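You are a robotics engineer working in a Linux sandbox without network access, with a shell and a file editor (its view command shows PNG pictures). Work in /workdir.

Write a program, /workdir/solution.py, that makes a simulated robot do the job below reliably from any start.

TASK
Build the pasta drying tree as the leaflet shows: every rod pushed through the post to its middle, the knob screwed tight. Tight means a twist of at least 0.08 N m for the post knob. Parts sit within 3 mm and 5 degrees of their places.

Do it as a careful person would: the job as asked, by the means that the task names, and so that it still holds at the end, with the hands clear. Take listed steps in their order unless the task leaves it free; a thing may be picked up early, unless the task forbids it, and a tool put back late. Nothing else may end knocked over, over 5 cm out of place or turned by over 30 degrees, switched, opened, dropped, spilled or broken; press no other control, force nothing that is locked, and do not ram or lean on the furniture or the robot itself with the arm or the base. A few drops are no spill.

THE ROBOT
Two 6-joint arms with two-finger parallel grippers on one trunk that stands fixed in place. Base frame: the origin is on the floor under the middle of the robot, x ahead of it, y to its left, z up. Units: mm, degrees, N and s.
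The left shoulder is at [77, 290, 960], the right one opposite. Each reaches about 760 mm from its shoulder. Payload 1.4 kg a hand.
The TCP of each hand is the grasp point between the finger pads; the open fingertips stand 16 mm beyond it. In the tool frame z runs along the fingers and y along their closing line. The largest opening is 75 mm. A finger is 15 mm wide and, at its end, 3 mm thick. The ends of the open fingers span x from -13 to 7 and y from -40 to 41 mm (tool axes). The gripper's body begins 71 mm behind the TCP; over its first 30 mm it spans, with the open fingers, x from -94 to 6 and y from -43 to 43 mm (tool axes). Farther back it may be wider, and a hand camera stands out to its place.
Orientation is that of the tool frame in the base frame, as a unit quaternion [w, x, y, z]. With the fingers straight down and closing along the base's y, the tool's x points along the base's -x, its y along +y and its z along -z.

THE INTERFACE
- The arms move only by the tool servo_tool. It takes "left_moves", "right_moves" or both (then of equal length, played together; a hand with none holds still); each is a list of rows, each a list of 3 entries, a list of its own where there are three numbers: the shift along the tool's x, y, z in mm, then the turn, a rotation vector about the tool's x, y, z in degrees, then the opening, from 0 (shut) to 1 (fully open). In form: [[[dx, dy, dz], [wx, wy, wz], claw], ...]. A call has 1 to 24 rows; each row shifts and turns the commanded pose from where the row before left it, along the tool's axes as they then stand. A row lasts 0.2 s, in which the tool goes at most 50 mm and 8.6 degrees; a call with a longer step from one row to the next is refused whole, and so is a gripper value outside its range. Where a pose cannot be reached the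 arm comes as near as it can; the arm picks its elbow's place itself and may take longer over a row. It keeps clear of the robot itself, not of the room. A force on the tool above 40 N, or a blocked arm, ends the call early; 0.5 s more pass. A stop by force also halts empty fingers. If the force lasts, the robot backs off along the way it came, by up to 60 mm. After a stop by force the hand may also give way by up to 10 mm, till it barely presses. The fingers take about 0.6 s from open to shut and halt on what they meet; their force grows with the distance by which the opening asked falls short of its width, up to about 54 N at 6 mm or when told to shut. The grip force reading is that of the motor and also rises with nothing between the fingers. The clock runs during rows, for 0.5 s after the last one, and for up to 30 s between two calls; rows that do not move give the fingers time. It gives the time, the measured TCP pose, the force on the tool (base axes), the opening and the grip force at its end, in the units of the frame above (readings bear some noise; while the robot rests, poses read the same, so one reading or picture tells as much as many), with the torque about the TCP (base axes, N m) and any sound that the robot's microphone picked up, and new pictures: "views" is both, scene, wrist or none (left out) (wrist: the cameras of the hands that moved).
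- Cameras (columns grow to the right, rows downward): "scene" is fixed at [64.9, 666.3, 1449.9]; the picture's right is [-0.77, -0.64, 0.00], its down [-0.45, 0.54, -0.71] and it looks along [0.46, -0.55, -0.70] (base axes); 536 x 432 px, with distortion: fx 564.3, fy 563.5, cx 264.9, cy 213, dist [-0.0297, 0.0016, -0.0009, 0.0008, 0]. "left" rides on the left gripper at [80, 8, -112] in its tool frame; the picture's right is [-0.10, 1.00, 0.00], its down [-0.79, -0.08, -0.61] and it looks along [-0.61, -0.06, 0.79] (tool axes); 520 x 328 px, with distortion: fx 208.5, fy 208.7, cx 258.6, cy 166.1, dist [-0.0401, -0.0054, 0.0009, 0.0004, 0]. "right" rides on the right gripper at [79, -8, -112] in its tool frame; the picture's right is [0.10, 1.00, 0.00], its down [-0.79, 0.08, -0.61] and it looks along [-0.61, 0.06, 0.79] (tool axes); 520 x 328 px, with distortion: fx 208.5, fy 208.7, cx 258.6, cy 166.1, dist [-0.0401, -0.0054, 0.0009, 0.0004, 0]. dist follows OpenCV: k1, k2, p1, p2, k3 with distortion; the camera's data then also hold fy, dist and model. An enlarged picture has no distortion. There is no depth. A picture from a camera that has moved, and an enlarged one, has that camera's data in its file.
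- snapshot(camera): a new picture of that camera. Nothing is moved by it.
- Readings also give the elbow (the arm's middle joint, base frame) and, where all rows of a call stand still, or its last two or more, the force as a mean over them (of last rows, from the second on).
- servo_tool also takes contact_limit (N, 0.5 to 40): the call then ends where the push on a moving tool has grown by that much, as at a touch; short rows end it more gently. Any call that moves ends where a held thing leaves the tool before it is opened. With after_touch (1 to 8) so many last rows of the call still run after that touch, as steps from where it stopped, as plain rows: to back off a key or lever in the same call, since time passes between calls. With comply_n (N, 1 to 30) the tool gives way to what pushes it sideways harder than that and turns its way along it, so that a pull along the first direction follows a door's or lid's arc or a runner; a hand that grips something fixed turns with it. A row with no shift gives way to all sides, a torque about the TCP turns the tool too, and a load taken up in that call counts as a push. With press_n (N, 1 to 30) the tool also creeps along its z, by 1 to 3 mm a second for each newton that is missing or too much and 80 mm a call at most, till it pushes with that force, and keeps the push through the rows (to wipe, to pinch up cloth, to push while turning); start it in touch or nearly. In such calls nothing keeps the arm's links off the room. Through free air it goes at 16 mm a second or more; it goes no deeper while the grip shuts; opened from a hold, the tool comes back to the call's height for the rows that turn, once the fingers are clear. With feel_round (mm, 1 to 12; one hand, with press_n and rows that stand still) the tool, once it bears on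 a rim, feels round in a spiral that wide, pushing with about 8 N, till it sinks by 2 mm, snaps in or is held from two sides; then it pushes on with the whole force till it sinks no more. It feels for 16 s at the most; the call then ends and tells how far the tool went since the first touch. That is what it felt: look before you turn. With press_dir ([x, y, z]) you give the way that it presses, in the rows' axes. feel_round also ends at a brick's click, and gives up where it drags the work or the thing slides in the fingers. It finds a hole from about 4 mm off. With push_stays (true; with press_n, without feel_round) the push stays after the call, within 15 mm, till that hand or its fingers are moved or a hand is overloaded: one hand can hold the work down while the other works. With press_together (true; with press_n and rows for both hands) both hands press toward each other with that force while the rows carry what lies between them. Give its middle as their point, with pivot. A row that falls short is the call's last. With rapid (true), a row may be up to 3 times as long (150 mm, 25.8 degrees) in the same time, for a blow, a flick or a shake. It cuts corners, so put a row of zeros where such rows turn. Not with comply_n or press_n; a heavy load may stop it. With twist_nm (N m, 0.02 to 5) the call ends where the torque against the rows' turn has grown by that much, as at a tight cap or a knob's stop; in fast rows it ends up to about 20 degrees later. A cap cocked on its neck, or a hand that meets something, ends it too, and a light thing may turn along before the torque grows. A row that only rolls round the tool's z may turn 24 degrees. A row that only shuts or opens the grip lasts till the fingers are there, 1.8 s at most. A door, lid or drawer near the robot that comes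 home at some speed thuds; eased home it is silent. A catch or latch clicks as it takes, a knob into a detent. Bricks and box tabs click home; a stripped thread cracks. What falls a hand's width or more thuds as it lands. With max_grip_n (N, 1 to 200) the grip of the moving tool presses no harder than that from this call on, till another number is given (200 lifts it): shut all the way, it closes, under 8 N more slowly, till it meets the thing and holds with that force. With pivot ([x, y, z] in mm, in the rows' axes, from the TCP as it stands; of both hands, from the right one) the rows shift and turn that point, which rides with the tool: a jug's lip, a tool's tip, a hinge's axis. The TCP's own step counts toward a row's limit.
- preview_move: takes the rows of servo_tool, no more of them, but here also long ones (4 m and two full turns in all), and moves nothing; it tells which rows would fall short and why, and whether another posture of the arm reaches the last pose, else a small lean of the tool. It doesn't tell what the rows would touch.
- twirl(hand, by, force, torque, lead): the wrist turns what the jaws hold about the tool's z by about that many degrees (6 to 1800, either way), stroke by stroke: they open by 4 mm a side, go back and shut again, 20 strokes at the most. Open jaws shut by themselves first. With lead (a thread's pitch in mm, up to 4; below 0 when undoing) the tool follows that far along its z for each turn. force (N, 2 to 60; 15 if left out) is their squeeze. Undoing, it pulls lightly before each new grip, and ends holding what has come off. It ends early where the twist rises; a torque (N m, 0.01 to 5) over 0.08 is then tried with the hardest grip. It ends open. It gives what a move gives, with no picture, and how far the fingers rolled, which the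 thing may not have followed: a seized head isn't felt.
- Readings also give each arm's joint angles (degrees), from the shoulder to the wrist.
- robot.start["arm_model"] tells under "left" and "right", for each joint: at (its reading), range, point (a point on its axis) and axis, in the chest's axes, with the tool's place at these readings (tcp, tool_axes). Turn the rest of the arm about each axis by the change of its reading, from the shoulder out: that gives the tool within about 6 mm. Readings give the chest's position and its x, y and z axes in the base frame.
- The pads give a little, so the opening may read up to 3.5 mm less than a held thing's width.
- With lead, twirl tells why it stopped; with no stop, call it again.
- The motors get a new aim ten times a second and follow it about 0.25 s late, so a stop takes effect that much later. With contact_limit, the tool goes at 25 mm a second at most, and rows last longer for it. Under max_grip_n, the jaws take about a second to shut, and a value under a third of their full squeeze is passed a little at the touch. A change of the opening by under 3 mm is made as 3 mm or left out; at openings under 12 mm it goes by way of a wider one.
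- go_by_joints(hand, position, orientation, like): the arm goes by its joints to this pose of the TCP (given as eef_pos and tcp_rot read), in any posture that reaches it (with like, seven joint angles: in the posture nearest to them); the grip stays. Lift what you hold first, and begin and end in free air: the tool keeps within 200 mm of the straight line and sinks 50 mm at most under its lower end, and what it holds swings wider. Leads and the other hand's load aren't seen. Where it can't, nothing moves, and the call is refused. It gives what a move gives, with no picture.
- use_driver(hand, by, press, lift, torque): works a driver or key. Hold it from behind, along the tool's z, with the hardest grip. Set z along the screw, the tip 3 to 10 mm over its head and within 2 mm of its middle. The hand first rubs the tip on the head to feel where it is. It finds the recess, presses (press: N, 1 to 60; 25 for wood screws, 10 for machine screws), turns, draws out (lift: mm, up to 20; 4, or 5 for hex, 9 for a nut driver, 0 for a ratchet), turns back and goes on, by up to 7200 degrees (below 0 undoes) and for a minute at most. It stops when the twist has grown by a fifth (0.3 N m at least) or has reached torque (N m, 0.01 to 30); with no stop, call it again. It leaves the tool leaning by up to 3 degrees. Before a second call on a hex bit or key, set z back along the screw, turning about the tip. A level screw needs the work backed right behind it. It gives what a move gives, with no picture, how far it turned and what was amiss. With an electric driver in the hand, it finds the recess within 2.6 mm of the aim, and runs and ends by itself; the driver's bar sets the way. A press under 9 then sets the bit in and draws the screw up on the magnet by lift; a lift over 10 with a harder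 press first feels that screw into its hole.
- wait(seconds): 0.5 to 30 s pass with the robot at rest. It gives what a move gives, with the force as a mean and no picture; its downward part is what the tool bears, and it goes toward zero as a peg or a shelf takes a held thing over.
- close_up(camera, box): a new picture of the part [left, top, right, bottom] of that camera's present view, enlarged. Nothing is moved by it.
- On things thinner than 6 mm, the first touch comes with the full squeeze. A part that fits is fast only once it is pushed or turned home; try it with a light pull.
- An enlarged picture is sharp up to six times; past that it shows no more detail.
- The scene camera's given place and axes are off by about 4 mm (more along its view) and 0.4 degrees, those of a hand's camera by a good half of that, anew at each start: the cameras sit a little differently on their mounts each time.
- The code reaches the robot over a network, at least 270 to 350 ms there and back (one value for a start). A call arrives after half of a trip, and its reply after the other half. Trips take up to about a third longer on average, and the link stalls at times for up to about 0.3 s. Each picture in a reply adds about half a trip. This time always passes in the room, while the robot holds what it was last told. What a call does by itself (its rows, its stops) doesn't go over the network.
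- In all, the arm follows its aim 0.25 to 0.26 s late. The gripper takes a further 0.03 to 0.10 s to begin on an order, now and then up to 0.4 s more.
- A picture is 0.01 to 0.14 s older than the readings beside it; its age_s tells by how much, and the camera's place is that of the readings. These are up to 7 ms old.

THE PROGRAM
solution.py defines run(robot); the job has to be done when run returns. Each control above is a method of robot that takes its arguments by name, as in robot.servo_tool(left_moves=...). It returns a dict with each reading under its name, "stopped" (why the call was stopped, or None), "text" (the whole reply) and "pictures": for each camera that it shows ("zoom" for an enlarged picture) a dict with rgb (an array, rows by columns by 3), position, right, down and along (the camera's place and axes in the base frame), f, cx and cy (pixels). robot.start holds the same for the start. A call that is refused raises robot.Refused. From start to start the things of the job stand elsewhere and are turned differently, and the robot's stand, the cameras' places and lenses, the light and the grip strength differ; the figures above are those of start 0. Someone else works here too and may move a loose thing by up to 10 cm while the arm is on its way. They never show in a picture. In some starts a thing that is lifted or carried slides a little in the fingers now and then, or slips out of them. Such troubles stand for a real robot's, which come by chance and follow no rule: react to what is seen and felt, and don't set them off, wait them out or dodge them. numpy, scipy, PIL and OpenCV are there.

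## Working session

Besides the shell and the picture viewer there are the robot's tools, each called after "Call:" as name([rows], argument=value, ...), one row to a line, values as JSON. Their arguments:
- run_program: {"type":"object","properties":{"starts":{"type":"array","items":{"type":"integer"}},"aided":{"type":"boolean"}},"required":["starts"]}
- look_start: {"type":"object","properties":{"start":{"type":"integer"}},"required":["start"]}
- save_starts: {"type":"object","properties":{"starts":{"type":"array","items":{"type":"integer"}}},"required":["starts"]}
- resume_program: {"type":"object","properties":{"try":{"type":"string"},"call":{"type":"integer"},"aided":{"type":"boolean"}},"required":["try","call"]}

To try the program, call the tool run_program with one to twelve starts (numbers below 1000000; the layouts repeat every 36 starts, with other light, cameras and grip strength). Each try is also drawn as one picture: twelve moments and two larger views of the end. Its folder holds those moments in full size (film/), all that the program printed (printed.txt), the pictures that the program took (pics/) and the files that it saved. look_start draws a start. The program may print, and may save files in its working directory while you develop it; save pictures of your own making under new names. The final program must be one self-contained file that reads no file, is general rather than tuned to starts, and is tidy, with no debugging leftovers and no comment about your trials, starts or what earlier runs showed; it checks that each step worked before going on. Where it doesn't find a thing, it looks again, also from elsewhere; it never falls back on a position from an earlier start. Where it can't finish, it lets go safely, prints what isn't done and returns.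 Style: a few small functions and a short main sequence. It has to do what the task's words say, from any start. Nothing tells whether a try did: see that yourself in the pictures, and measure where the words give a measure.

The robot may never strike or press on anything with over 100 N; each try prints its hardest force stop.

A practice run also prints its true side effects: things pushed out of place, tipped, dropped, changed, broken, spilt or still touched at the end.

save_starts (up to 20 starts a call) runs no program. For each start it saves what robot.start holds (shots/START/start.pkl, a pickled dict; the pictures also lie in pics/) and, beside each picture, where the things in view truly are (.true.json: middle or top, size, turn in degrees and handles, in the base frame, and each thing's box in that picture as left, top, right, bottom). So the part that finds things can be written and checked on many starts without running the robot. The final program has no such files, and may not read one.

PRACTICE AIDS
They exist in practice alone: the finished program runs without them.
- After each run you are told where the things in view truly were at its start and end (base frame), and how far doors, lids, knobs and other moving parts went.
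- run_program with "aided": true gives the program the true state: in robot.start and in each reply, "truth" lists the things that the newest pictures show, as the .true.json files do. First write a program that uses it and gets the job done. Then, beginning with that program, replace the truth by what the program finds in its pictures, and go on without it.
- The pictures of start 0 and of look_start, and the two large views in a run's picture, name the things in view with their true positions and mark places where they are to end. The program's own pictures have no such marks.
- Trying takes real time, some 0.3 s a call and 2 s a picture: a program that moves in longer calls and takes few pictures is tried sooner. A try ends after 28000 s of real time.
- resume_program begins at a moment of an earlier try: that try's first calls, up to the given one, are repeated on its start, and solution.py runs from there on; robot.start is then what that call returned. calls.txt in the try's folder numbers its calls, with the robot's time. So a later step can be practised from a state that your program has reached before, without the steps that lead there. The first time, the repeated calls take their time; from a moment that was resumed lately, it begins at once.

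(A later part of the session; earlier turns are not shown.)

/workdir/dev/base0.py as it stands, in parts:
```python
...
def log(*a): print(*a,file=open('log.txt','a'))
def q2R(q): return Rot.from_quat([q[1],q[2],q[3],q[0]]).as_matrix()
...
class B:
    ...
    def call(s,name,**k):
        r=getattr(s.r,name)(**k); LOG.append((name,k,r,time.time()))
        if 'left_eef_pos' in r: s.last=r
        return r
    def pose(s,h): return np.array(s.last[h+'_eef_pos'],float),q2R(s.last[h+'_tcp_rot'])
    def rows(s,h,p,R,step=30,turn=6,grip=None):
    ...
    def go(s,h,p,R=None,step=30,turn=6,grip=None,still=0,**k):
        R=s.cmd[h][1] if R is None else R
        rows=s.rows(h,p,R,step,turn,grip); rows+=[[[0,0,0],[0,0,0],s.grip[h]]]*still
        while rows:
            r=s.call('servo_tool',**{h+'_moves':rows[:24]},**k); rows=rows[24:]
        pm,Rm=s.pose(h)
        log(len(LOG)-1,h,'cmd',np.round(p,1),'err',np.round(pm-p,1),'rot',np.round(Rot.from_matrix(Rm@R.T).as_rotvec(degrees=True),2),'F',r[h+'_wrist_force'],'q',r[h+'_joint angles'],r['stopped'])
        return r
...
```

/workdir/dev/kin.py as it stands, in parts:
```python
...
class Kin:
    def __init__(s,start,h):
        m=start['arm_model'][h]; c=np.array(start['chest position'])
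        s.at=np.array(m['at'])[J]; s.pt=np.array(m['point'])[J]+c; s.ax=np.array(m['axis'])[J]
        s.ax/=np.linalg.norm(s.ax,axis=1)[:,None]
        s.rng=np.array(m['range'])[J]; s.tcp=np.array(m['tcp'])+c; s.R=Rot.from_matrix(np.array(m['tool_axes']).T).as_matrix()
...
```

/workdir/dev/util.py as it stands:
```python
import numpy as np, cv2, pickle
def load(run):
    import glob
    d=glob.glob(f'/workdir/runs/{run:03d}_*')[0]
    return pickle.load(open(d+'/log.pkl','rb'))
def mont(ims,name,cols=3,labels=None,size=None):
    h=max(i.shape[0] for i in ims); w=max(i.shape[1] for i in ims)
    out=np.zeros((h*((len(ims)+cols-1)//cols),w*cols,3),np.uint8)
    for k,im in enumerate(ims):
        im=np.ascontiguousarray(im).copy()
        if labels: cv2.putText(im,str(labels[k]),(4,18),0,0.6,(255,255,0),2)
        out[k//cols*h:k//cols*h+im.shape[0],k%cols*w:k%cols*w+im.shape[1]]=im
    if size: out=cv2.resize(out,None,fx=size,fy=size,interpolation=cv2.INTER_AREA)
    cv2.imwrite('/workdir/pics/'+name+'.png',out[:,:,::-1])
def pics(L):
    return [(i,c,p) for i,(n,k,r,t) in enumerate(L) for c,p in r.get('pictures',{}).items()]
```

Call:
run_program(starts=[0])

```text
start 0: the program ran to its end; ended at 264 s after 131 calls; force stops 0; side effects: none; picture: runs/005_start0/film.png
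truly, at the start (base frame, mm): lower foot middle [411.0, 28.0, 764.0], turned 4.0 degrees; cross foot middle [450.0, 241.0, 764.0], turned 10.0 degrees; drilled post middle [622.0, 46.0, 774.0], turned -138.0 degrees; drying rod middle [488.0, 398.0, 765.0], turned -1.0 degrees; drying rod middle [487.0, 358.0, 765.0], turned -1.0 degrees; drying rod middle [487.0, 318.0, 765.0], turned -1.0 degrees; drying rod middle [482.0, -152.0, 765.0], turned -1.0 degrees; drying rod middle [481.0, -192.0, 765.0], turned -1.0 degrees; drying rod middle [481.0, -232.0, 765.0], turned -1.0 degrees; drying rod middle [480.0, -272.0, 765.0], turned -1.0 degrees; drying rod middle [480.0, -312.0, 765.0], turned -1.0 degrees; post knob middle [397.0, -80.0, 771.0], turned 164.0 degrees; dowel board middle [484.0, 43.0, 757.0], turned -91.0 degrees
truly, at the end (base frame, mm): lower foot middle [411.0, 28.0, 764.0], turned 4.0 degrees; cross foot middle [450.0, 241.0, 764.0], turned 10.0 degrees; drilled post middle [622.0, 46.0, 774.0], turned -138.0 degrees; drying rod middle [488.0, 398.0, 765.0], turned -1.0 degrees; drying rod middle [487.0, 358.0, 765.0], turned -1.0 degrees; drying rod middle [487.0, 318.0, 765.0], turned -1.0 degrees; drying rod middle [482.0, -152.0, 765.0], turned -1.0 degrees; drying rod middle [481.0, -192.0, 765.0], turned -1.0 degrees; drying rod middle [481.0, -232.0, 765.0], turned -1.0 degrees; drying rod middle [480.0, -272.0, 765.0], turned -1.0 degrees; drying rod middle [480.0, -312.0, 765.0], turned -1.0 degrees; post knob middle [397.0, -80.0, 771.0], turned 164.0 degrees; orange middle [181.0, 728.0, 832.0], turned -86.0 degrees
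```

```bash
cd /workdir/dev; python3 -c "
from util import *
L=load(5); P=pics(L)[3:]
print([(i,c) for i,c,p in P])
Q=P[:10]
mont([p['rgb'] for i,c,p in Q[:4]+Q[6:8]],'a',3,[i for i,c,p in Q[:4]+Q[6:8]])
Q=P[11:23]
mont([p['rgb'] for i,c,p in Q],'b',3,[i for i,c,p in Q])
"
```

```text
[(2, 'zoom'), (3, 'zoom'), (4, 'zoom'), (5, 'zoom'), (6, 'zoom'), (7, 'zoom'), (8, 'zoom'), (9, 'zoom'), (10, 'zoom'), (11, 'zoom'), (13, 'scene'), (15, 'right'), (16, 'zoom'), (17, 'zoom'), (20, 'right'), (21, 'zoom'), (22, 'zoom'), (25, 'right'), (26, 'zoom'), (27, 'zoom'), (30, 'right'), (31, 'zoom'), (32, 'zoom'), (36, 'left'), (38, 'left'), (40, 'left'), (42, 'left'), (44, 'left'), (46, 'left'), (48, 'left'), (50, 'left'), (52, 'left'), (54, 'left'), (56, 'left'), (58, 'left'), (60, 'left'), (62, 'left'), (64, 'left'), (66, 'left'), (67, 'left'), (69, 'left'), (70, 'left'), (72, 'left'), (73, 'left'), (75, 'left'), (77, 'left'), (79, 'left'), (81, 'left'), (82, 'left'), (85, 'right'), (87, 'right'), (89, 'right'), (91, 'right'), (93, 'right'), (94, 'right'), (96, 'right'), (98, 'right'), (100, 'right'), (102, 'right'), (104, 'right'), (106, 'right'), (108, 'right'), (110, 'right'), (112, 'right'), (113, 'right'), (115, 'right'), (116, 'right'), (118, 'right'), (120, 'right'), (122, 'right'), (124, 'right'), (126, 'right'), (128, 'right'), (130, 'right')]
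```

View /workdir/pics/b.png

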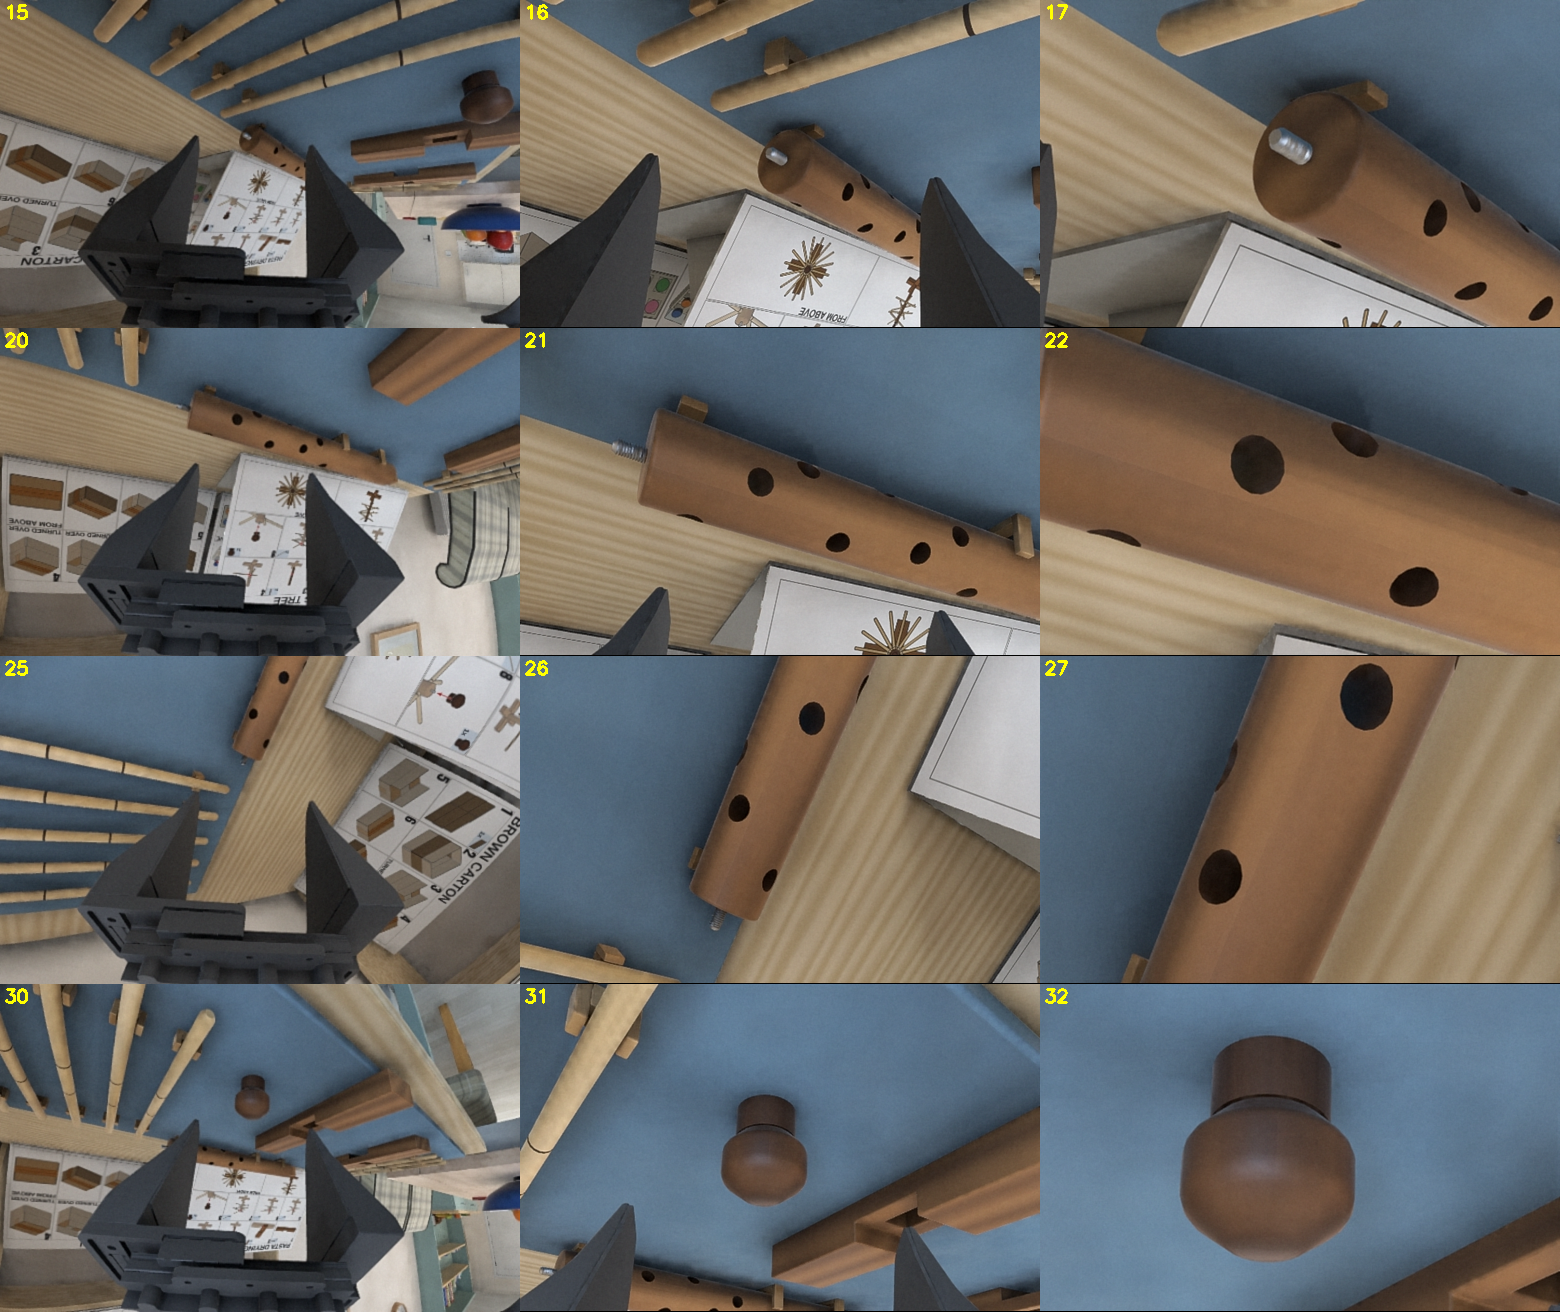

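View /workdir/pics/a.png

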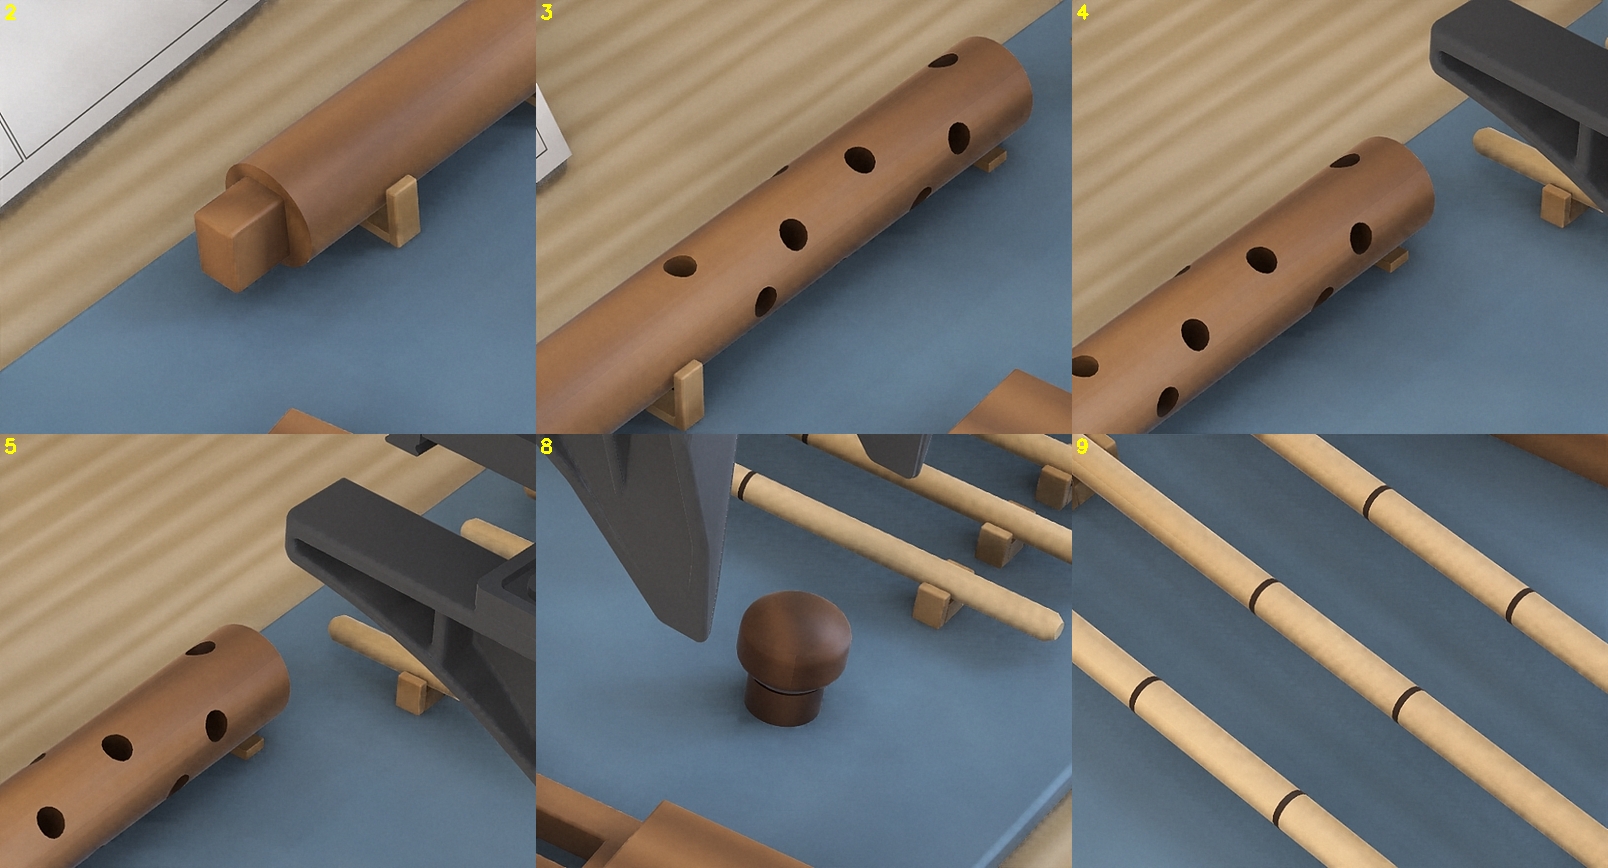

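```bash
cd /workdir/dev; cat > vis0.py <<'E'
import numpy as np, cv2
from scipy.spatial.transform import Rotation as Rot
def rv(v): return Rot.from_rotvec(np.radians(np.array(v,float))).as_matrix()
def unit(v): return v/np.maximum(np.linalg.norm(v,axis=-1,keepdims=True),1e-9)
def frame(p=(0,0,0),R=np.eye(3)):
    T=np.eye(4); T[:3,:3]=R; T[:3,3]=p; return T
def twist(x): return frame(x[:3],rv(x[3:6]))
inv=np.linalg.inv
def apply(T,P): return np.asarray(P)@T[:3,:3].T+T[:3,3]
class View:
    def __init__(s,p):
        s.rgb=p['rgb']; s.T=frame(p['position'],Rot.from_matrix(np.array([p['right'],p['down'],p['along']]).T).as_matrix())
        s.f=np.array([p['f'],p.get('fy',p['f'])]); s.c=np.array([p['cx'],p['cy']]); s.k=np.array(p.get('dist',np.zeros(5)))
        s.img=cv2.GaussianBlur(s.rgb.astype(np.float32),(0,0),.7)
    def pix(s,C):
        xy=C[...,:2]/np.maximum(C[...,2:],1e-3); x,y=xy[...,0],xy[...,1]; r=np.minimum(x*x+y*y,3.2); k=s.k
        g=1+k[0]*r+k[1]*r*r
        return np.stack([x*g+2*k[2]*x*y+k[3]*(r+2*x*x),y*g+k[2]*(r+2*y*y)+2*k[3]*x*y],-1)*s.f+s.c
    def ray(s,uv):
        uv=np.array(uv,float); xy=(uv-s.c)/s.f
        for _ in range(12): xy=xy+(uv-s.pix(np.concatenate([xy,np.ones_like(xy[...,:1])],-1)))/s.f
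        return np.concatenate([xy,np.ones_like(xy[...,:1])],-1)
    def onz(s,uv,z):
        d=s.ray(uv)@s.T[:3,:3].T; return s.T[:3,3]+d*((z-s.T[2,3])/d[...,2:])
WOOD,PALE,DARK,BLUE,CREASE=range(5)
Z=np.array([0,0,1.])
def pack(P,T,kind,ok):
    n=len(P); return np.column_stack([P,np.broadcast_to(T,(n,3)),np.broadcast_to(kind,n),np.broadcast_to(ok,n)])
def seg(a,b,n): return np.array(a,float)+np.outer((np.arange(n)+.5)/n*.9+.05,np.subtract(b,a))
def edge(P,n1,n2,eye,kind):
    v=unit(eye-P); a=(v*n1).sum(-1); b=(v*n2).sum(-1)
    T=np.cross(n1,n2)*np.where(a>b,1,-1)[:,None]
    return pack(P,T,np.where(np.minimum(a,b)>.1,CREASE,kind),(np.maximum(a,b)>.1)&(np.abs(np.minimum(a,b)-.05)>.05))
def sides(r,z0,z1,n,eye,kind):
    a=np.arctan2(eye[1],eye[0]); b=np.arccos(min(1,r/np.hypot(*eye[:2]))); out=[]
    for s in(1,-1):
        o=r*np.array([np.cos(a+s*b),np.sin(a+s*b),0]); out.append(pack(seg(o+z0*Z,o+z1*Z,n),s*Z,kind,True))
    return np.vstack(out)
def circle(n): t=np.arange(n)*2*np.pi/n; return np.column_stack([np.cos(t),np.sin(t),0*t])
def rim(r,z,up,n,eye,kind): c=circle(n); return edge(r*c+z*Z,c,up*Z,eye,kind)
def box(lo,hi,n,eye,kind):
    out=[]; I=np.eye(3); B=np.array([lo,hi],float)
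    for k in range(3):
        i,j=(k+1)%3,(k+2)%3
        for a in(0,1):
            for b in(0,1):
                o=B[a,i]*I[i]+B[b,j]*I[j]
                out.append(edge(seg(o+B[0,k]*I[k],o+B[1,k]*I[k],n[k]),I[i]*(2*a-1),I[j]*(2*b-1),eye,kind))
    return np.vstack(out)
def hole(R,r,z,az,eye,n=16):
    c=circle(n); N=np.column_stack([np.sqrt(R*R-(r*c[:,0])**2),r*c[:,0],0*c[:,0]]); P=N+np.outer(z+r*c[:,1],Z)
    T=np.cross(N/R,c[:,[2,0,1]]); M=rv([0,0,az]); P=P@M.T
    return pack(P,T@M.T,DARK,(unit(eye-P)*(N@M.T)).sum(1)>.25*R)
def place(T,E):
    E=E.copy(); E[:,:3]=apply(T,E[:,:3]); E[:,3:6]=E[:,3:6]@T[:3,:3].T; return E
def seen(shape,T): return place(T,shape(inv(T)[:3,3]))
def ramp(x,a,b): return np.clip((x-a)/(b-a),0,1)
def search(v,E,reach):
    uv=v.pix(E[:,:3]); t=unit(v.pix(E[:,:3]+.1*E[:,3:6])-uv); n=np.column_stack([-t[:,1],t[:,0]])
    H,W=v.rgb.shape[:2]
    ok=(E[:,7]>0)&(E[:,2]>20)&(uv>2).all(1)&(uv<[W-3,H-3]).all(1)
    m=int(reach)+4; s=np.arange(-m,m+1.); uvc=np.clip(uv,-50,900)
    c=sum(cv2.remap(v.img,*(np.float32(uvc[:,i,None]+s*n[:,i,None]+a*t[:,i,None]) for i in(0,1)),cv2.INTER_LINEAR,borderMode=cv2.BORDER_REPLICATE) for a in(-1.5,0,1.5))/3
    g=np.linalg.norm(c[:,4:-2]-c[:,2:-4],axis=2); a=c[:,1:-5]+4; b=c[:,5:-1]+4
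    ra=np.log(a[...,0]/a[...,2]); rb=np.log(b[...,0]/b[...,2]); la=np.log(a.sum(2)); lb=np.log(b.sum(2))
    w=np.choose(E[:,6].astype(int)[:,None],[ramp(ra,-.15,.2)*ramp(ra-rb,-.1,.1),ramp(ra,.0,.2)*ramp(la-lb+ra-rb,0,.2),ramp(lb-la,.1,.4)*ramp(rb,.1,.3),ramp(-ra,.1,.25)*ramp(rb-ra,.1,.4),.6*ramp(np.minimum(ra,rb),.2,.4)])
    s=s[3:-3]; sc=np.sqrt(g)*w*np.exp(-.5*(s/reach)**2); pk=np.zeros_like(sc,bool); pk[:,1:-1]=(g[:,1:-1]>=g[:,:-2])&(g[:,1:-1]>g[:,2:])
    sc=sc*pk; i=np.clip(sc.argmax(1),1,len(s)-2); r=np.arange(len(i))
    g0,g1,g2=g[r,i-1],g[r,i],g[r,i+1]; d=s[i]+np.clip(.5*(g0-g2)/np.minimum(g0-2*g1+g2,-1e-6),-.5,.5)
    return uv+d[:,None]*n,n,ok*ramp(g1*w[r,i],5,25)*(sc.max(1)>0),ok
def fit(views,model,x0,sig,reaches,draw=None):
    x=np.array(x0,float); sig=np.array(sig,float)
    for reach in reaches:
        S=[search(v,model(x,v),reach) for v in views]
        def res(x): return np.concatenate([((v.pix(model(x,v)[:,:3])-s[0])*s[1]).sum(1) for v,s in zip(views,S)])
        w=np.concatenate([s[2] for s in S]); r=np.where(w>0,res(x),0); J=np.nan_to_num(np.column_stack([(res(x+e)-r)/1e-3 for e in np.eye(len(x))*1e-3]))*(w>0)[:,None]
        dx=np.zeros(len(x))
        for c in np.geomspace(reach/2,max(.5,reach/8),6):
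            u=w/(1+((r+J@dx)/c)**2)**2
            Hs=J.T@(J*u[:,None])+np.diag(1/sig**2); dx=-np.linalg.solve(Hs,J.T@(u*r)+(x-x0)/sig**2)
        x=x+dx
    r=r+J@dx; ok=np.concatenate([s[3] for s in S]); inl=(w>.2)&(np.abs(r)<1)
    if draw is not None:
        k=0
        for v,s in zip(views,S):
            im=cv2.resize(v.rgb,None,fx=draw[0],fy=draw[0],interpolation=cv2.INTER_CUBIC); uv=v.pix(model(x,v)[:,:3])
            for p,o,g in zip(uv,s[3],inl[k:]):
                if o: cv2.circle(im,tuple(int(round(((q+.5)*draw[0]-.5)*8)) for q in p),8,(0,255,0) if g else (255,0,0),-1,cv2.LINE_AA,3)
            k+=len(uv); draw.append(im)
    return x,dict(n=int(inl.sum()),of=int(ok.sum()),rms=float(np.sqrt((r[inl]**2).mean())) if inl.any() else 9,sd=np.sqrt(np.diag(inv(Hs))))
E
cat > g1.py <<'E'
from util import *; from vis0 import *
np.set_printoptions(precision=2,suppress=True,linewidth=150)
L=load(5); V={i:View(p) for i,c,p in pics(L)}
yaw=-.65
Tp=frame([622,46,774],rv([0,0,yaw])@np.array([[0,0,1.],[1,0,0],[0,-1,0]]).T@np.diag([1,-1,1])); print(Tp,np.linalg.det(Tp))
def oncyl(v,uv,T,R=18):
    M=inv(T)@v.T; o=M[:3,3]; d=M[:3,:3]@v.ray(uv); a=d[:2]@d[:2]; b=o[:2]@d[:2]; c=o[:2]@o[:2]-R*R
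    t=(-b-np.sqrt(max(0,b*b-a*c)))/a; p=o+t*d; return p[2],np.degrees(np.arctan2(p[1],p[0]))
def m(x,v): return seen(lambda e: sides(18,-130,140,40,e,WOOD),inv(v.T)@Tp@twist(x))
D=[1]; x,info=fit([V[2],V[3],V[4]],m,np.zeros(6),[10,10,.01,.3,.3,.01],[40,20,10,5,3],D); print(x,info); Tp=Tp@twist(x)
for uv in [(144,266),(229,301),(257,234),(244,172),(323,159),(385,198),(422,137),(406,61),(310,256)]: print(uv,np.array(oncyl(V[3],uv,Tp)))
for uv in [(262,170),(300,215)]: print(uv,np.array(oncyl(V[2],uv,Tp)))
for uv in [(470,48),(494,90)]: print(uv,np.array(oncyl(V[3],uv,Tp)))
mont(D[1:]+[V[6].rgb,V[7].rgb,V[10].rgb],'a',3)
E
python3 g1.py
```

```text
[[  0.    -1.    -0.01 622.  ]
 [  0.     0.01  -1.    46.  ]
 [  1.     0.     0.   774.  ]
 [  0.     0.     0.     1.  ]] 1.0000000000000002
[-9.55 -7.29 -0.    0.1   0.01  0.  ] {'n': 112, 'of': 125, 'rms': 0.20545138664798027, 'sd': array([1.3 , 1.09, 0.01, 0.19, 0.23, 0.01])}
(144, 266) [-6.29  0.74]
(229, 301) [13.72 87.54]
(257, 234) [33.85 44.21]
(244, 172) [ 53.9  -34.35]
(323, 159) [73.98 21.46]
(385, 198) [ 93.97 108.42]
(422, 137) [114.03  64.94]
(406, 61) [134.39 -23.48]
(310, 256) [ 55.95 114.62]
(262, 170) [-136.76   -0.95]
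(300, 215) [-137.41   57.33]
(470, 48) [153.53  17.01]
(494, 90) [152.47  70.83]
```

View /workdir/pics/a.png

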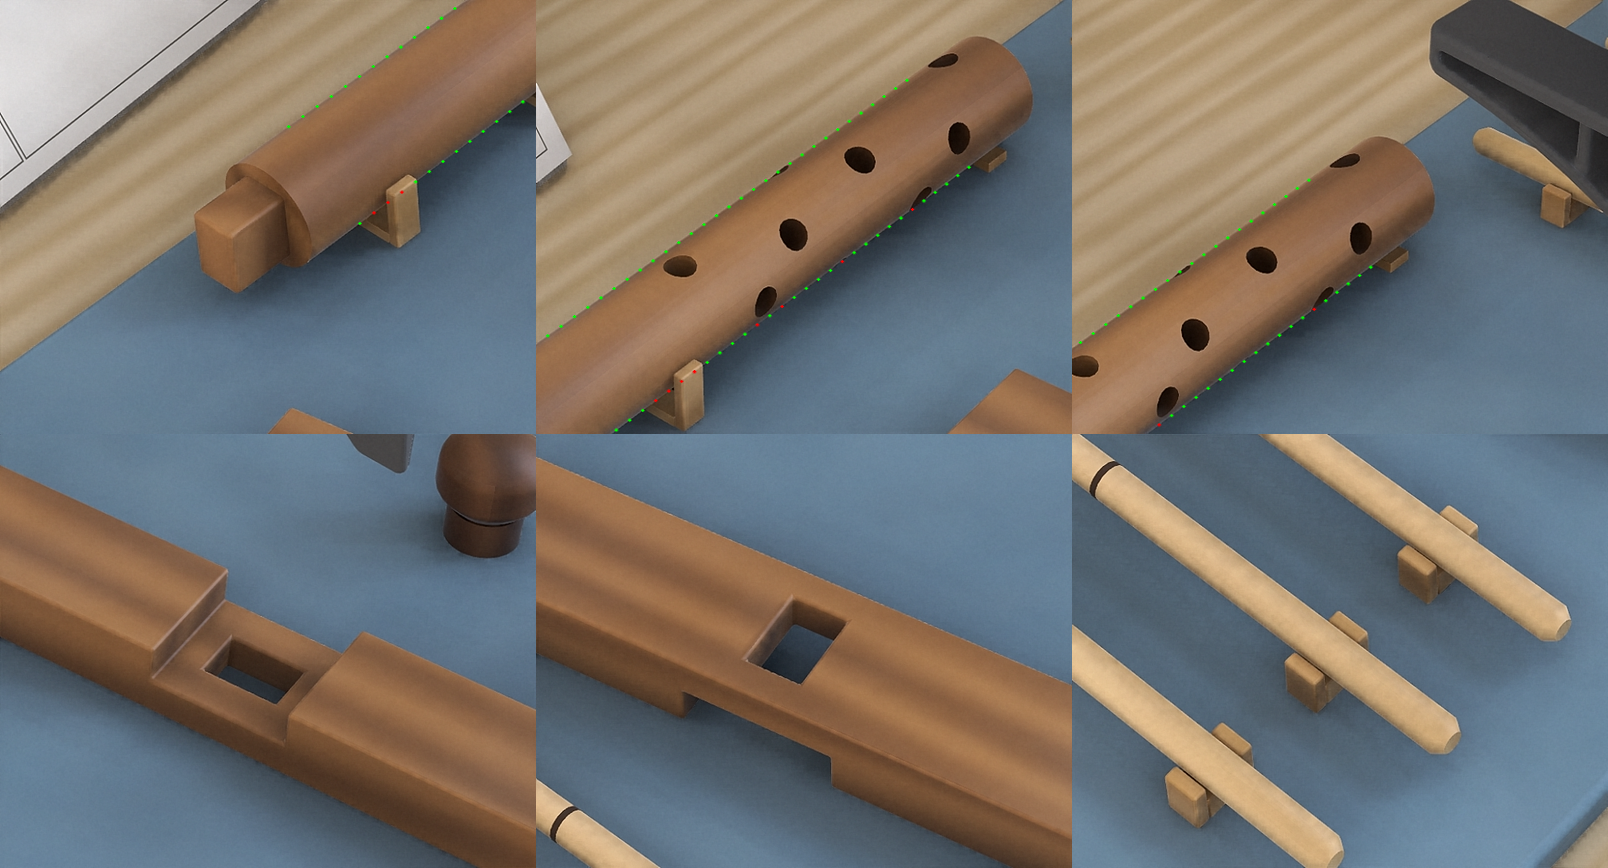

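```bash
cd /workdir/dev; cat > g2.py <<'E'
from util import *; from vis0 import *
np.set_printoptions(precision=2,suppress=True,linewidth=150)
L=load(5); V={i:View(p) for i,c,p in pics(L)}
yaw=-.65
Tp=frame([622,46,774],rv([0,0,yaw])@np.array([[0,0,1.],[1,0,0],[0,-1,0]]).T@np.diag([1,-1,1]))@twist([-9.55,-7.29,-136.3,.1,0,0])
AZ=[0,90,45,135,22.5,112.5,67.5,157.5]
def post(e,r=5.3,H=290,a=12,b=8,t=22,z0=130):
    T=box([-a,-b,-t],[a,b,0],[6,6,6],e,WOOD); T[:,7]*=T[:,2]<-8
    R0=rim(18,0,-1,40,e,WOOD); R1=rim(18,H,1,40,e,WOOD)
    return np.vstack([sides(18,0,H,80,e,WOOD),R0,R1,T]+[hole(18,r,z0+20*i,az+k,e) for i,az in enumerate(AZ) for k in(0,180)])
def m(x,v): return seen(lambda e: post(e,*x[6:]),inv(v.T)@Tp@twist(x))
D=[1]; x,info=fit([V[2],V[3],V[4]],m,np.r_[np.zeros(6),5.3,290,12,8,22,130],[10,10,10,1,1,3,1,.01,2,2,3,3],[10,5,3,3,2,2],D); print(x,info)
Tp0=Tp@twist(x)
# hand close-ups of the post
def m2(x,v):
    def sh(e): return np.vstack([post(e,x[6],290,12,8,22,x[7])])
    return seen(sh,inv(v.T)@Tc@twist(x))
for vs,(u0,v0),idx in (([V[21],V[22]],(217,136),6),):
    v=vs[1]; Tc=Tp0.copy(); P=apply(Tc,rv([0,0,AZ[idx]])@[18,0,130+20*idx]); C=apply(inv(v.T),P); d=unit(v.ray([u0,v0])); w=np.cross(unit(C),d)
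    Tc=v.T@frame(R=rv(np.degrees(w)))@inv(v.T)@Tc
    x,info=fit(vs,m2,np.r_[np.zeros(6),5.3,130],[10,10,10,3,3,3,1,2],[30,20,10,5,3,3,2,2],D); print(x,info); Th=Tc@twist(x)
    v=vs[0]; M=inv(Th)@v.T
    for uv in [(92,118),(126,124),(110,111),(108,127)]:
        o=M[:3,3]; d=unit(M[:3,:3]@v.ray(uv)); t=-(o[:2]@d[:2])/(d[:2]@d[:2]); print('stud',o+t*d)
def foot(e,notch,a,b,up):
    s=1 if up else -1; out=[]
    for k in(1,-1):
        lo,hi=sorted([k*notch,k*110]); B=box([lo,-22,-12],[hi,22,12],[14,6,4],e,WOOD)
        inner=np.abs(np.abs(B[:,0])-notch)<1e-6
        B[:,7]*=~inner|(B[:,2]*s>0)&up|(B[:,2]*s>0)&(np.abs(B[:,1])>21.9)&(B[:,1]*e[1]>0); out.append(B)
    z=0 if up else 12; I=np.eye(3)
    for k in(1,-1):
        out.append(edge(seg([k*a,-b,z],[k*a,b,z],8),Z,-k*I[0],e,WOOD)); out.append(edge(seg([-a,k*b,z],[a,k*b,z],8),Z,-k*I[1],e,WOOD))
    return np.vstack(out)
import json
def zv(n):
    import glob
    j=json.load(open(f'/workdir/runs/003_start0/pics/{n:03d}_zoom.json')); j['rgb']=cv2.imread(f'/workdir/runs/003_start0/pics/{n:03d}_zoom.png')[:,:,::-1].copy(); return View(j)
off=Tp0[:3,3]-apply(frame([622,46,774],rv([0,0,yaw])),[0,140,0]); print(off)
for vs,T,up,ab in(([V[6],zv(9)],frame([411,28,764]+off,rv([0,0,4])),True,(12,8)),([V[7],zv(12)],frame([450,241,764]+off,rv([0,0,10])),False,(8,12))):
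    def m3(x,v): return seen(lambda e: foot(e,*x[6:],up),inv(v.T)@T@twist(x))
    x,info=fit(vs,m3,np.r_[np.zeros(6),22.3,ab],[10,10,10,.5,.5,3,1,1,1],[30,20,10,5,3,3,2,2],D); print(x,info)
mont([D[1],D[2],D[4],D[5],D[6],D[8]],'a',3)
E
python3 g2.py
```

```text
[ -0.89  -0.49  -0.19  -0.13   0.19  -0.55   5.25 290.    11.6    7.58  21.46 130.99] {'n': 482, 'of': 560, 'rms': 0.2611428582113681, 'sd': array([0.99, 0.83, 0.7 , 0.08, 0.09, 0.17, 0.03, 0.01, 0.19, 0.16, 0.2 , 0.13])}
[  1.39  -0.76   4.61  -3.01   1.73  -1.02   5.25 130.18] {'n': 293, 'of': 335, 'rms': 0.3466625803924178, 'sd': array([0.37, 0.52, 1.97, 0.18, 0.12, 0.21, 0.04, 1.96])}
stud [  0.44  -0.32 302.53]
stud [ -1.01   0.73 290.76]
stud [ -3.07   2.29 297.04]
stud [  1.48  -1.05 296.66]
[  7.74  -3.6  -10.44]
[-1.81 -0.33  2.09  0.09 -0.26  0.16 22.53 12.35  8.56] {'n': 205, 'of': 277, 'rms': 0.34065266699310365, 'sd': array([0.44, 0.96, 0.97, 0.21, 0.19, 0.19, 0.09, 0.08, 0.12])}
[ 2.25 -6.37 -8.28 -1.03 -0.02  0.46 22.79  8.54 12.41] {'n': 207, 'of': 243, 'rms': 0.29804025940203427, 'sd': array([0.47, 0.72, 1.01, 0.22, 0.39, 0.28, 0.22, 0.07, 0.09])}
```

View /workdir/pics/a.png

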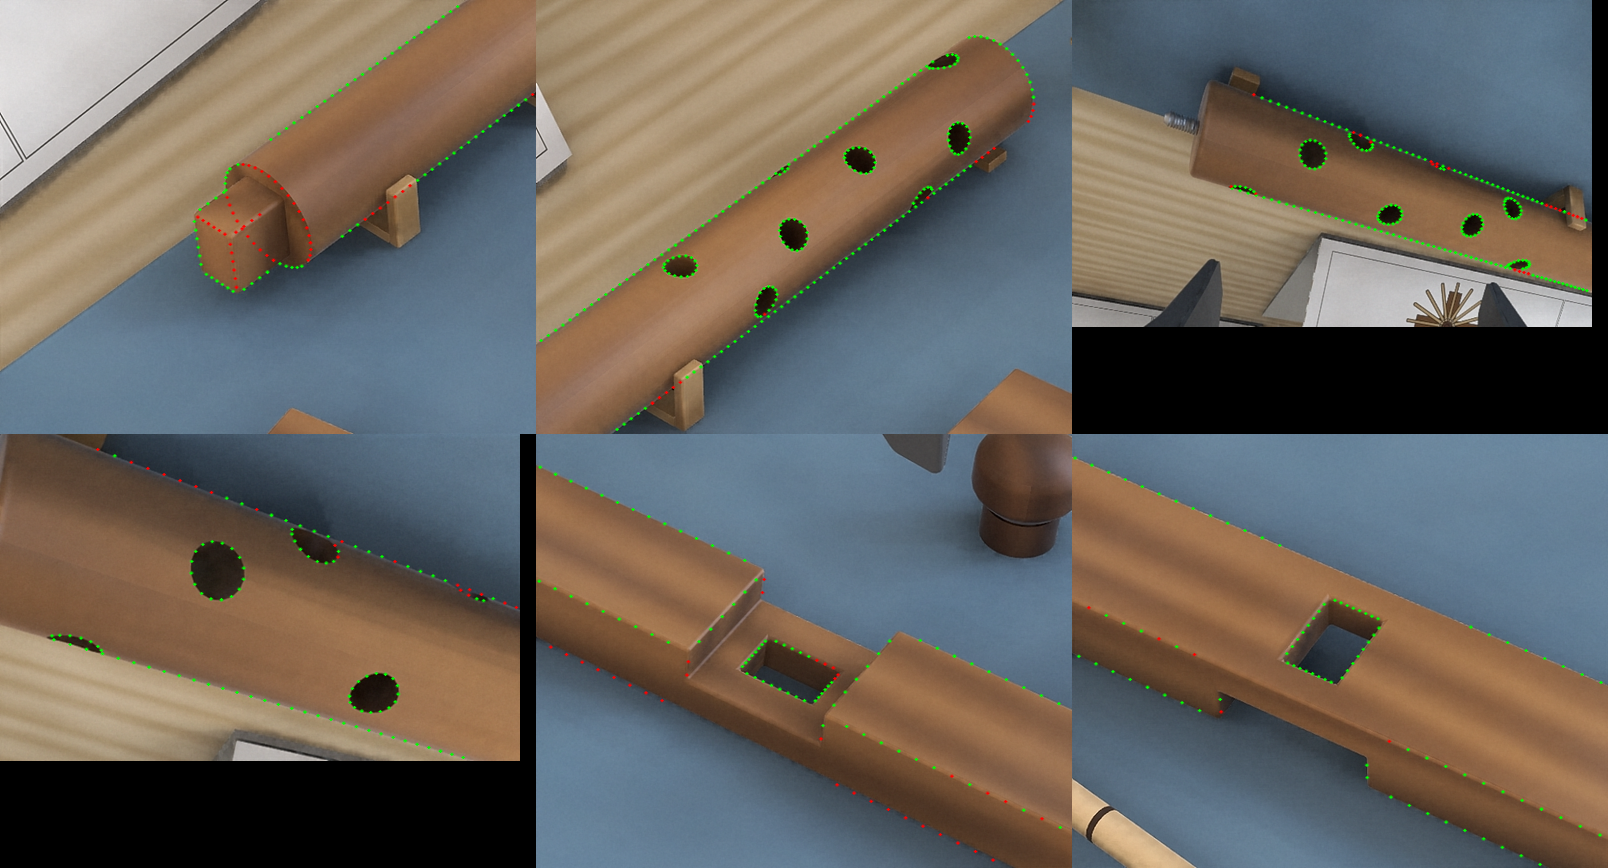

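```bash
cd /workdir/dev; cat > g3.py <<'E'
from util import *; from vis0 import *; import kin
np.set_printoptions(precision=2,suppress=True,linewidth=150)
L=load(5); V={i:View(p) for i,c,p in pics(L)}
B=frame([484,43,752],rv([0,0,-.65]))
RY=[355,315,275,-195,-235,-275,-315,-355]
XZ=rv([0,90,0])
def rod(e,n=14): 
    return np.vstack([sides(5,-138,138,n,e,PALE)])
def ends(e):
    out=[]
    for s in(1,-1):
        c=circle(8); E=edge(3.6*c+s*140*Z,unit(c+s*Z),s*Z,e,PALE); E[:,7]*=E[:,6]==PALE; out.append(E)
    return np.vstack(out)
def foot(e):
    out=[]
    for k in(1,-1):
        lo,hi=sorted([k*22.4,k*110]); b=box([lo,-22,-12],[hi,22,12],[7,4,2],e,WOOD); b[:,7]*=(np.abs(b[:,0])>23)&(b[:,6]==WOOD); out.append(b)
    return np.vstack(out)
def board(e):
    b=box([-170,-400,-12],[170,400,0],[15,40,1],e,BLUE); b[:,7]*=b[:,6]==BLUE; return b
AZ=[0,90,45,135,22.5,112.5,67.5,157.5]
Tp=B@frame([138,143,22],np.array([[0,0,1.],[1,0,0],[0,-1,0]]).T@np.diag([1,-1,1]))
def post(e): return np.vstack([sides(18,0,290,20,e,WOOD)]+[hole(18,5.3,130+20*i,az+k,e,6) for i,az in enumerate(AZ) for k in(0,180)])
def scene(C):
    return np.vstack([seen(board,C@B),seen(post,C@Tp),seen(foot,C@frame([411,28,764],rv([0,0,4]))),seen(foot,C@frame([450,241,764],rv([0,0,10])))]+[seen(lambda e:np.vstack([rod(e),ends(e)]),C@B@frame([0,y,13],XZ)) for y in RY])
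if __name__=='__main__':
    out=[]; D=[1]
    for i,c,p in pics(L):
        if c not in('left','right'): continue
        v=View(p)
        def m(x,v): return scene(inv(v.T@twist(x)))
        best=None
        prev=[o[3] for o in out if o[1]==c][-1:]
        for x0 in [np.zeros(6)]+prev+[np.r_[0,0,0,a,b,0] for a,b in((3,0),(-3,0),(0,3),(0,-3))]:
            x,info=fit([v],m,x0,[20,20,20,5,5,5],[12,8,5,3,2,2])
            if best is None or info['n']>best[1]['n']: best=x,info
            if info['n']>.6*info['of']: break
        x,info=fit([v],m,best[0],[20,20,20,5,5,5],[2],D)
        r=L[i][2]; Tr=frame(r[c+'_eef_pos'],kin.q2R(r[c+'_tcp_rot'])); E=v.T@twist(x)@inv(v.T); Tt=E@Tr
        q=np.array(r[c+'_joint angles'])[kin.J]
        print(i,c[0],info['n'],info['of'],'dp',Tt[:3,3]-Tr[:3,3],'dR',Rot.from_matrix(E[:3,:3]).as_rotvec(degrees=True),'q',q.round(0))
        out.append((i,c,q,x,Tr,Tt,info))
    pickle.dump(out,open('cal5.pkl','wb')); mont(D[1::8][:6],'a',3)
E
python3 g3.py
```

```text
0 r 351 521 dp [-2.45  8.62 -5.98] dR [2.04 0.83 0.78] q [39.  7. 88. 85. 90. 39.]
0 l 363 507 dp [ 0.54  3.   -1.03] dR [ 0.51 -0.1  -4.07] q [30. 15. 82. 83. 90. 30.]
15 r 195 367 dp [2.04 1.48 0.  ] dR [ 1.75 -0.75  2.16] q [  8.  38.  91.  23.  68. -35.]
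20 r 111 202 dp [ 1.66 -1.3  -2.16] dR [0.69 0.56 2.06] q [26. 46. 73. 26. 93.  5.]
25 r 119 177 dp [ 4.59 -0.78 -2.39] dR [ 0.85 -0.41  2.4 ] q [14. 38. 83. 29. 87. 84.]
30 r 264 447 dp [-0.18  3.95 -3.42] dR [ 1.06 -0.09  2.46] q [ 34.   8. 137.   0.  92.   4.]
36 l 186 265 dp [-5.52  1.91 -3.79] dR [ 2.36 -0.32 -3.57] q [  8. -23. 130.  40.  93.  60.]
38 l 192 358 dp [1.29 1.93 0.58] dR [ 1.    0.24 -3.94] q [10. 24. 97. 46. 91.  0.]
40 l 227 331 dp [-2.11  1.28  0.36] dR [ 3.17  0.82 -3.12] q [ 25. -14. 135.  25. 117.   6.]
42 l 283 433 dp [-3.47  1.32 -2.86] dR [ 1.92 -1.06 -3.85] q [ 10.  -8. 123.  40.  80.  36.]
44 l 194 388 dp [ 1.64 -0.66  2.35] dR [ 2.55  0.48 -3.65] q [ 23.   9. 105.  38.  98. -43.]
46 l 174 285 dp [-5.08  1.16 -2.15] dR [ 2.17  0.02 -4.1 ] q [ 21.   8. 116.  32. 100.  64.]
48 l 137 373 dp [ 2.31 -0.3   0.29] dR [ 1.06  0.08 -4.09] q [ 28.  18.  99.  58.  90. -39.]
50 l 253 343 dp [ 0.11  4.46 -2.17] dR [ 2.45  0.14 -3.87] q [ 32.  18.  95.  41. 102.  36.]
52 l 142 412 dp [ 2.42 -2.8   1.42] dR [ 0.79  0.03 -4.42] q [ 15.   8. 118.  48.  85. -71.]
54 l 167 315 dp [ 1.72  2.73 -1.52] dR [ 3.02 -0.85 -3.34] q [ 31.  13. 117.  11.  90.   7.]
56 l 230 328 dp [-3.15  1.88 -3.98] dR [ 2.75 -0.8  -3.66] q [ 27.   2. 117.  25.  92.  51.]
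58 l 286 471 dp [0.67 0.73 0.04] dR [ 0.6  -0.13 -4.1 ] q [22. 14. 90. 73. 89. -3.]
60 l 298 446 dp [ 0.06 -0.23  0.31] dR [ 0.53 -0.06 -4.5 ] q [21. 22. 77. 78. 90. -0.]
62 l 240 352 dp [1.96 3.04 0.2 ] dR [ 1.85  1.13 -3.77] q [ 30.  14.  94.  58. 110.  22.]
64 l 216 346 dp [0.51 2.22 1.27] dR [ 1.88 -0.17 -3.53] q [ 36.  40.  55.  72.  93. -12.]
66 l 150 174 dp [-5.57 -3.39  0.73] dR [ 0.44 -0.1  -4.49] q [-2. 22. 80. 76. 91. 78.]
67 l 149 173 dp [-5.31 -3.58  0.7 ] dR [ 0.5  -0.05 -4.47] q [-2. 22. 80. 76. 91. 78.]
69 l 181 404 dp [ 2.73 -0.34  1.35] dR [ 0.92  0.46 -4.1 ] q [ 23.  32.  76.  70.  90. -34.]
70 l 133 371 dp [ 2.59 -0.64  0.44] dR [ 0.75  0.34 -3.96] q [ 29.  32.  82.  66.  90. -64.]
72 l 201 317 dp [-3.48  1.6  -1.44] dR [ 0.53 -0.19 -4.58] q [22. 25. 76. 76. 92. 61.]
73 l 204 317 dp [-3.32  1.66 -1.44] dR [ 0.52 -0.16 -4.6 ] q [22. 25. 76. 76. 92. 61.]
75 l 117 357 dp [ 0.39 -1.45  0.92] dR [ 1.36 -0.47 -4.21] q [ 22.   6. 121.  44.  84. -48.]
77 l 256 490 dp [1.11 0.85 0.83] dR [ 1.87  0.45 -3.81] q [ 22.  -1. 129.  34. 100. -24.]
79 l 229 349 dp [2.3  0.13 0.6 ] dR [ 2.8  -0.52 -3.58] q [ 39.  13. 110.  31.  94. -46.]
81 l 176 255 dp [-5.29  0.12 -1.48] dR [ 2.69  0.64 -4.02] q [ 29.  -7. 126.  34. 114.  81.]
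82 l 160 236 dp [-6.5   0.24 -1.48] dR [ 2.54  0.65 -4.17] q [ 28.  -8. 126.  36. 114.  87.]
85 r 288 438 dp [-0.7   5.08 -5.11] dR [2.22 0.09 1.67] q [ 17.   5. 108.  51.  99.   3.]
87 r 189 244 dp [ 2.16  3.46 -3.92] dR [2.04 0.27 2.28] q [ 14.   5. 120.  33. 107.  43.]
89 r 250 401 dp [-3.43  3.23 -6.18] dR [2.18 0.75 0.94] q [ 30.  31.  68.  77.  91. -48.]
91 r 201 301 dp [-2.12  3.29 -2.69] dR [1.15 0.51 2.17] q [ 32.   9. 106.  40.  78. -74.]
93 r 231 300 dp [ 1.91  1.51 -4.77] dR [0.58 1.42 2.1 ] q [ 43.  -6. 130.  26. 124.  71.]
94 r 181 246 dp [ 0.03 -1.47 -8.07] dR [0.77 1.54 1.62] q [ 44.  -3. 126.  41. 126. 108.]
96 r 292 420 dp [-0.37  5.77 -5.47] dR [2.23 0.29 0.99] q [30. 27. 74. 78. 91. 47.]
98 r 203 290 dp [ 3.52  2.15 -6.04] dR [1.82 1.39 1.36] q [ 31.  30.  83.  52. 106.  30.]
100 r 198 232 dp [ 3.85  4.11 -3.25] dR [ 2.22 -0.72  1.41] q [ 3. 24. 81. 68. 94. 42.]
102 r 236 386 dp [ 1.11  3.07 -7.5 ] dR [1.48 0.85 2.05] q [ 26.   9. 118.  28. 112.  -4.]
104 r 339 467 dp [ 1.26  4.05 -6.  ] dR [2.05 0.83 1.11] q [33. 36. 67. 73. 91. 16.]
106 r 180 299 dp [ 1.66  1.36 -3.53] dR [0.42 0.72 2.36] q [ 41.   7. 112.  25. 108.  80.]
108 r 228 358 dp [-0.36  4.86 -5.75] dR [2.39 0.3  1.86] q [ 24.   8. 113.  46. 104.  29.]
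110 r 243 320 dp [ 0.3   2.64 -2.88] dR [ 1.95 -0.01  1.67] q [ 23.  -2. 114.  51.  95.  70.]
112 r 206 303 dp [-0.28  1.86 -4.63] dR [0.67 1.09 2.29] q [ 40.  17. 102.  34.  89. -55.]
113 r 200 303 dp [-1.37  2.61 -5.28] dR [0.7  0.89 2.33] q [ 40.  17. 102.  34.  89. -55.]
115 r 191 237 dp [ 3.23  3.8  -1.58] dR [ 1.67 -0.15  2.25] q [  9.   6. 121.  28. 100.  57.]
116 r 141 152 dp [ 1.92  2.65 -1.84] dR [ 1.62 -0.67  2.26] q [  5.   6. 121.  31.  99.  71.]
118 r 254 397 dp [1.39 3.33 2.15] dR [ 1.53 -1.41  1.98] q [ 11.   7. 125.  14.  64.  11.]
120 r 234 310 dp [ 2.61  4.48 -2.46] dR [1.31 0.7  2.05] q [ 25.  -1. 114.  39. 103.  48.]
122 r 254 367 dp [-0.84  4.03 -2.74] dR [1.75 0.51 1.76] q [ 25.  14.  89.  59.  82. -61.]
124 r 311 453 dp [-0.41  7.12 -3.69] dR [ 2.82 -0.54  1.21] q [11. 21. 88. 69. 89.  3.]
126 r 239 424 dp [-1.88  3.5  -6.35] dR [2.42 0.91 1.03] q [ 30.  36.  72.  69.  91. -23.]
128 r 211 281 dp [ 1.4   4.59 -4.34] dR [ 2.87 -0.4   1.54] q [  8.  15. 108.  50.  96.  35.]
130 r 225 289 dp [ 2.07  2.24 -2.92] dR [ 2.68 -0.48  1.34] q [  8.  10. 111.  50.  92.  48.]
```

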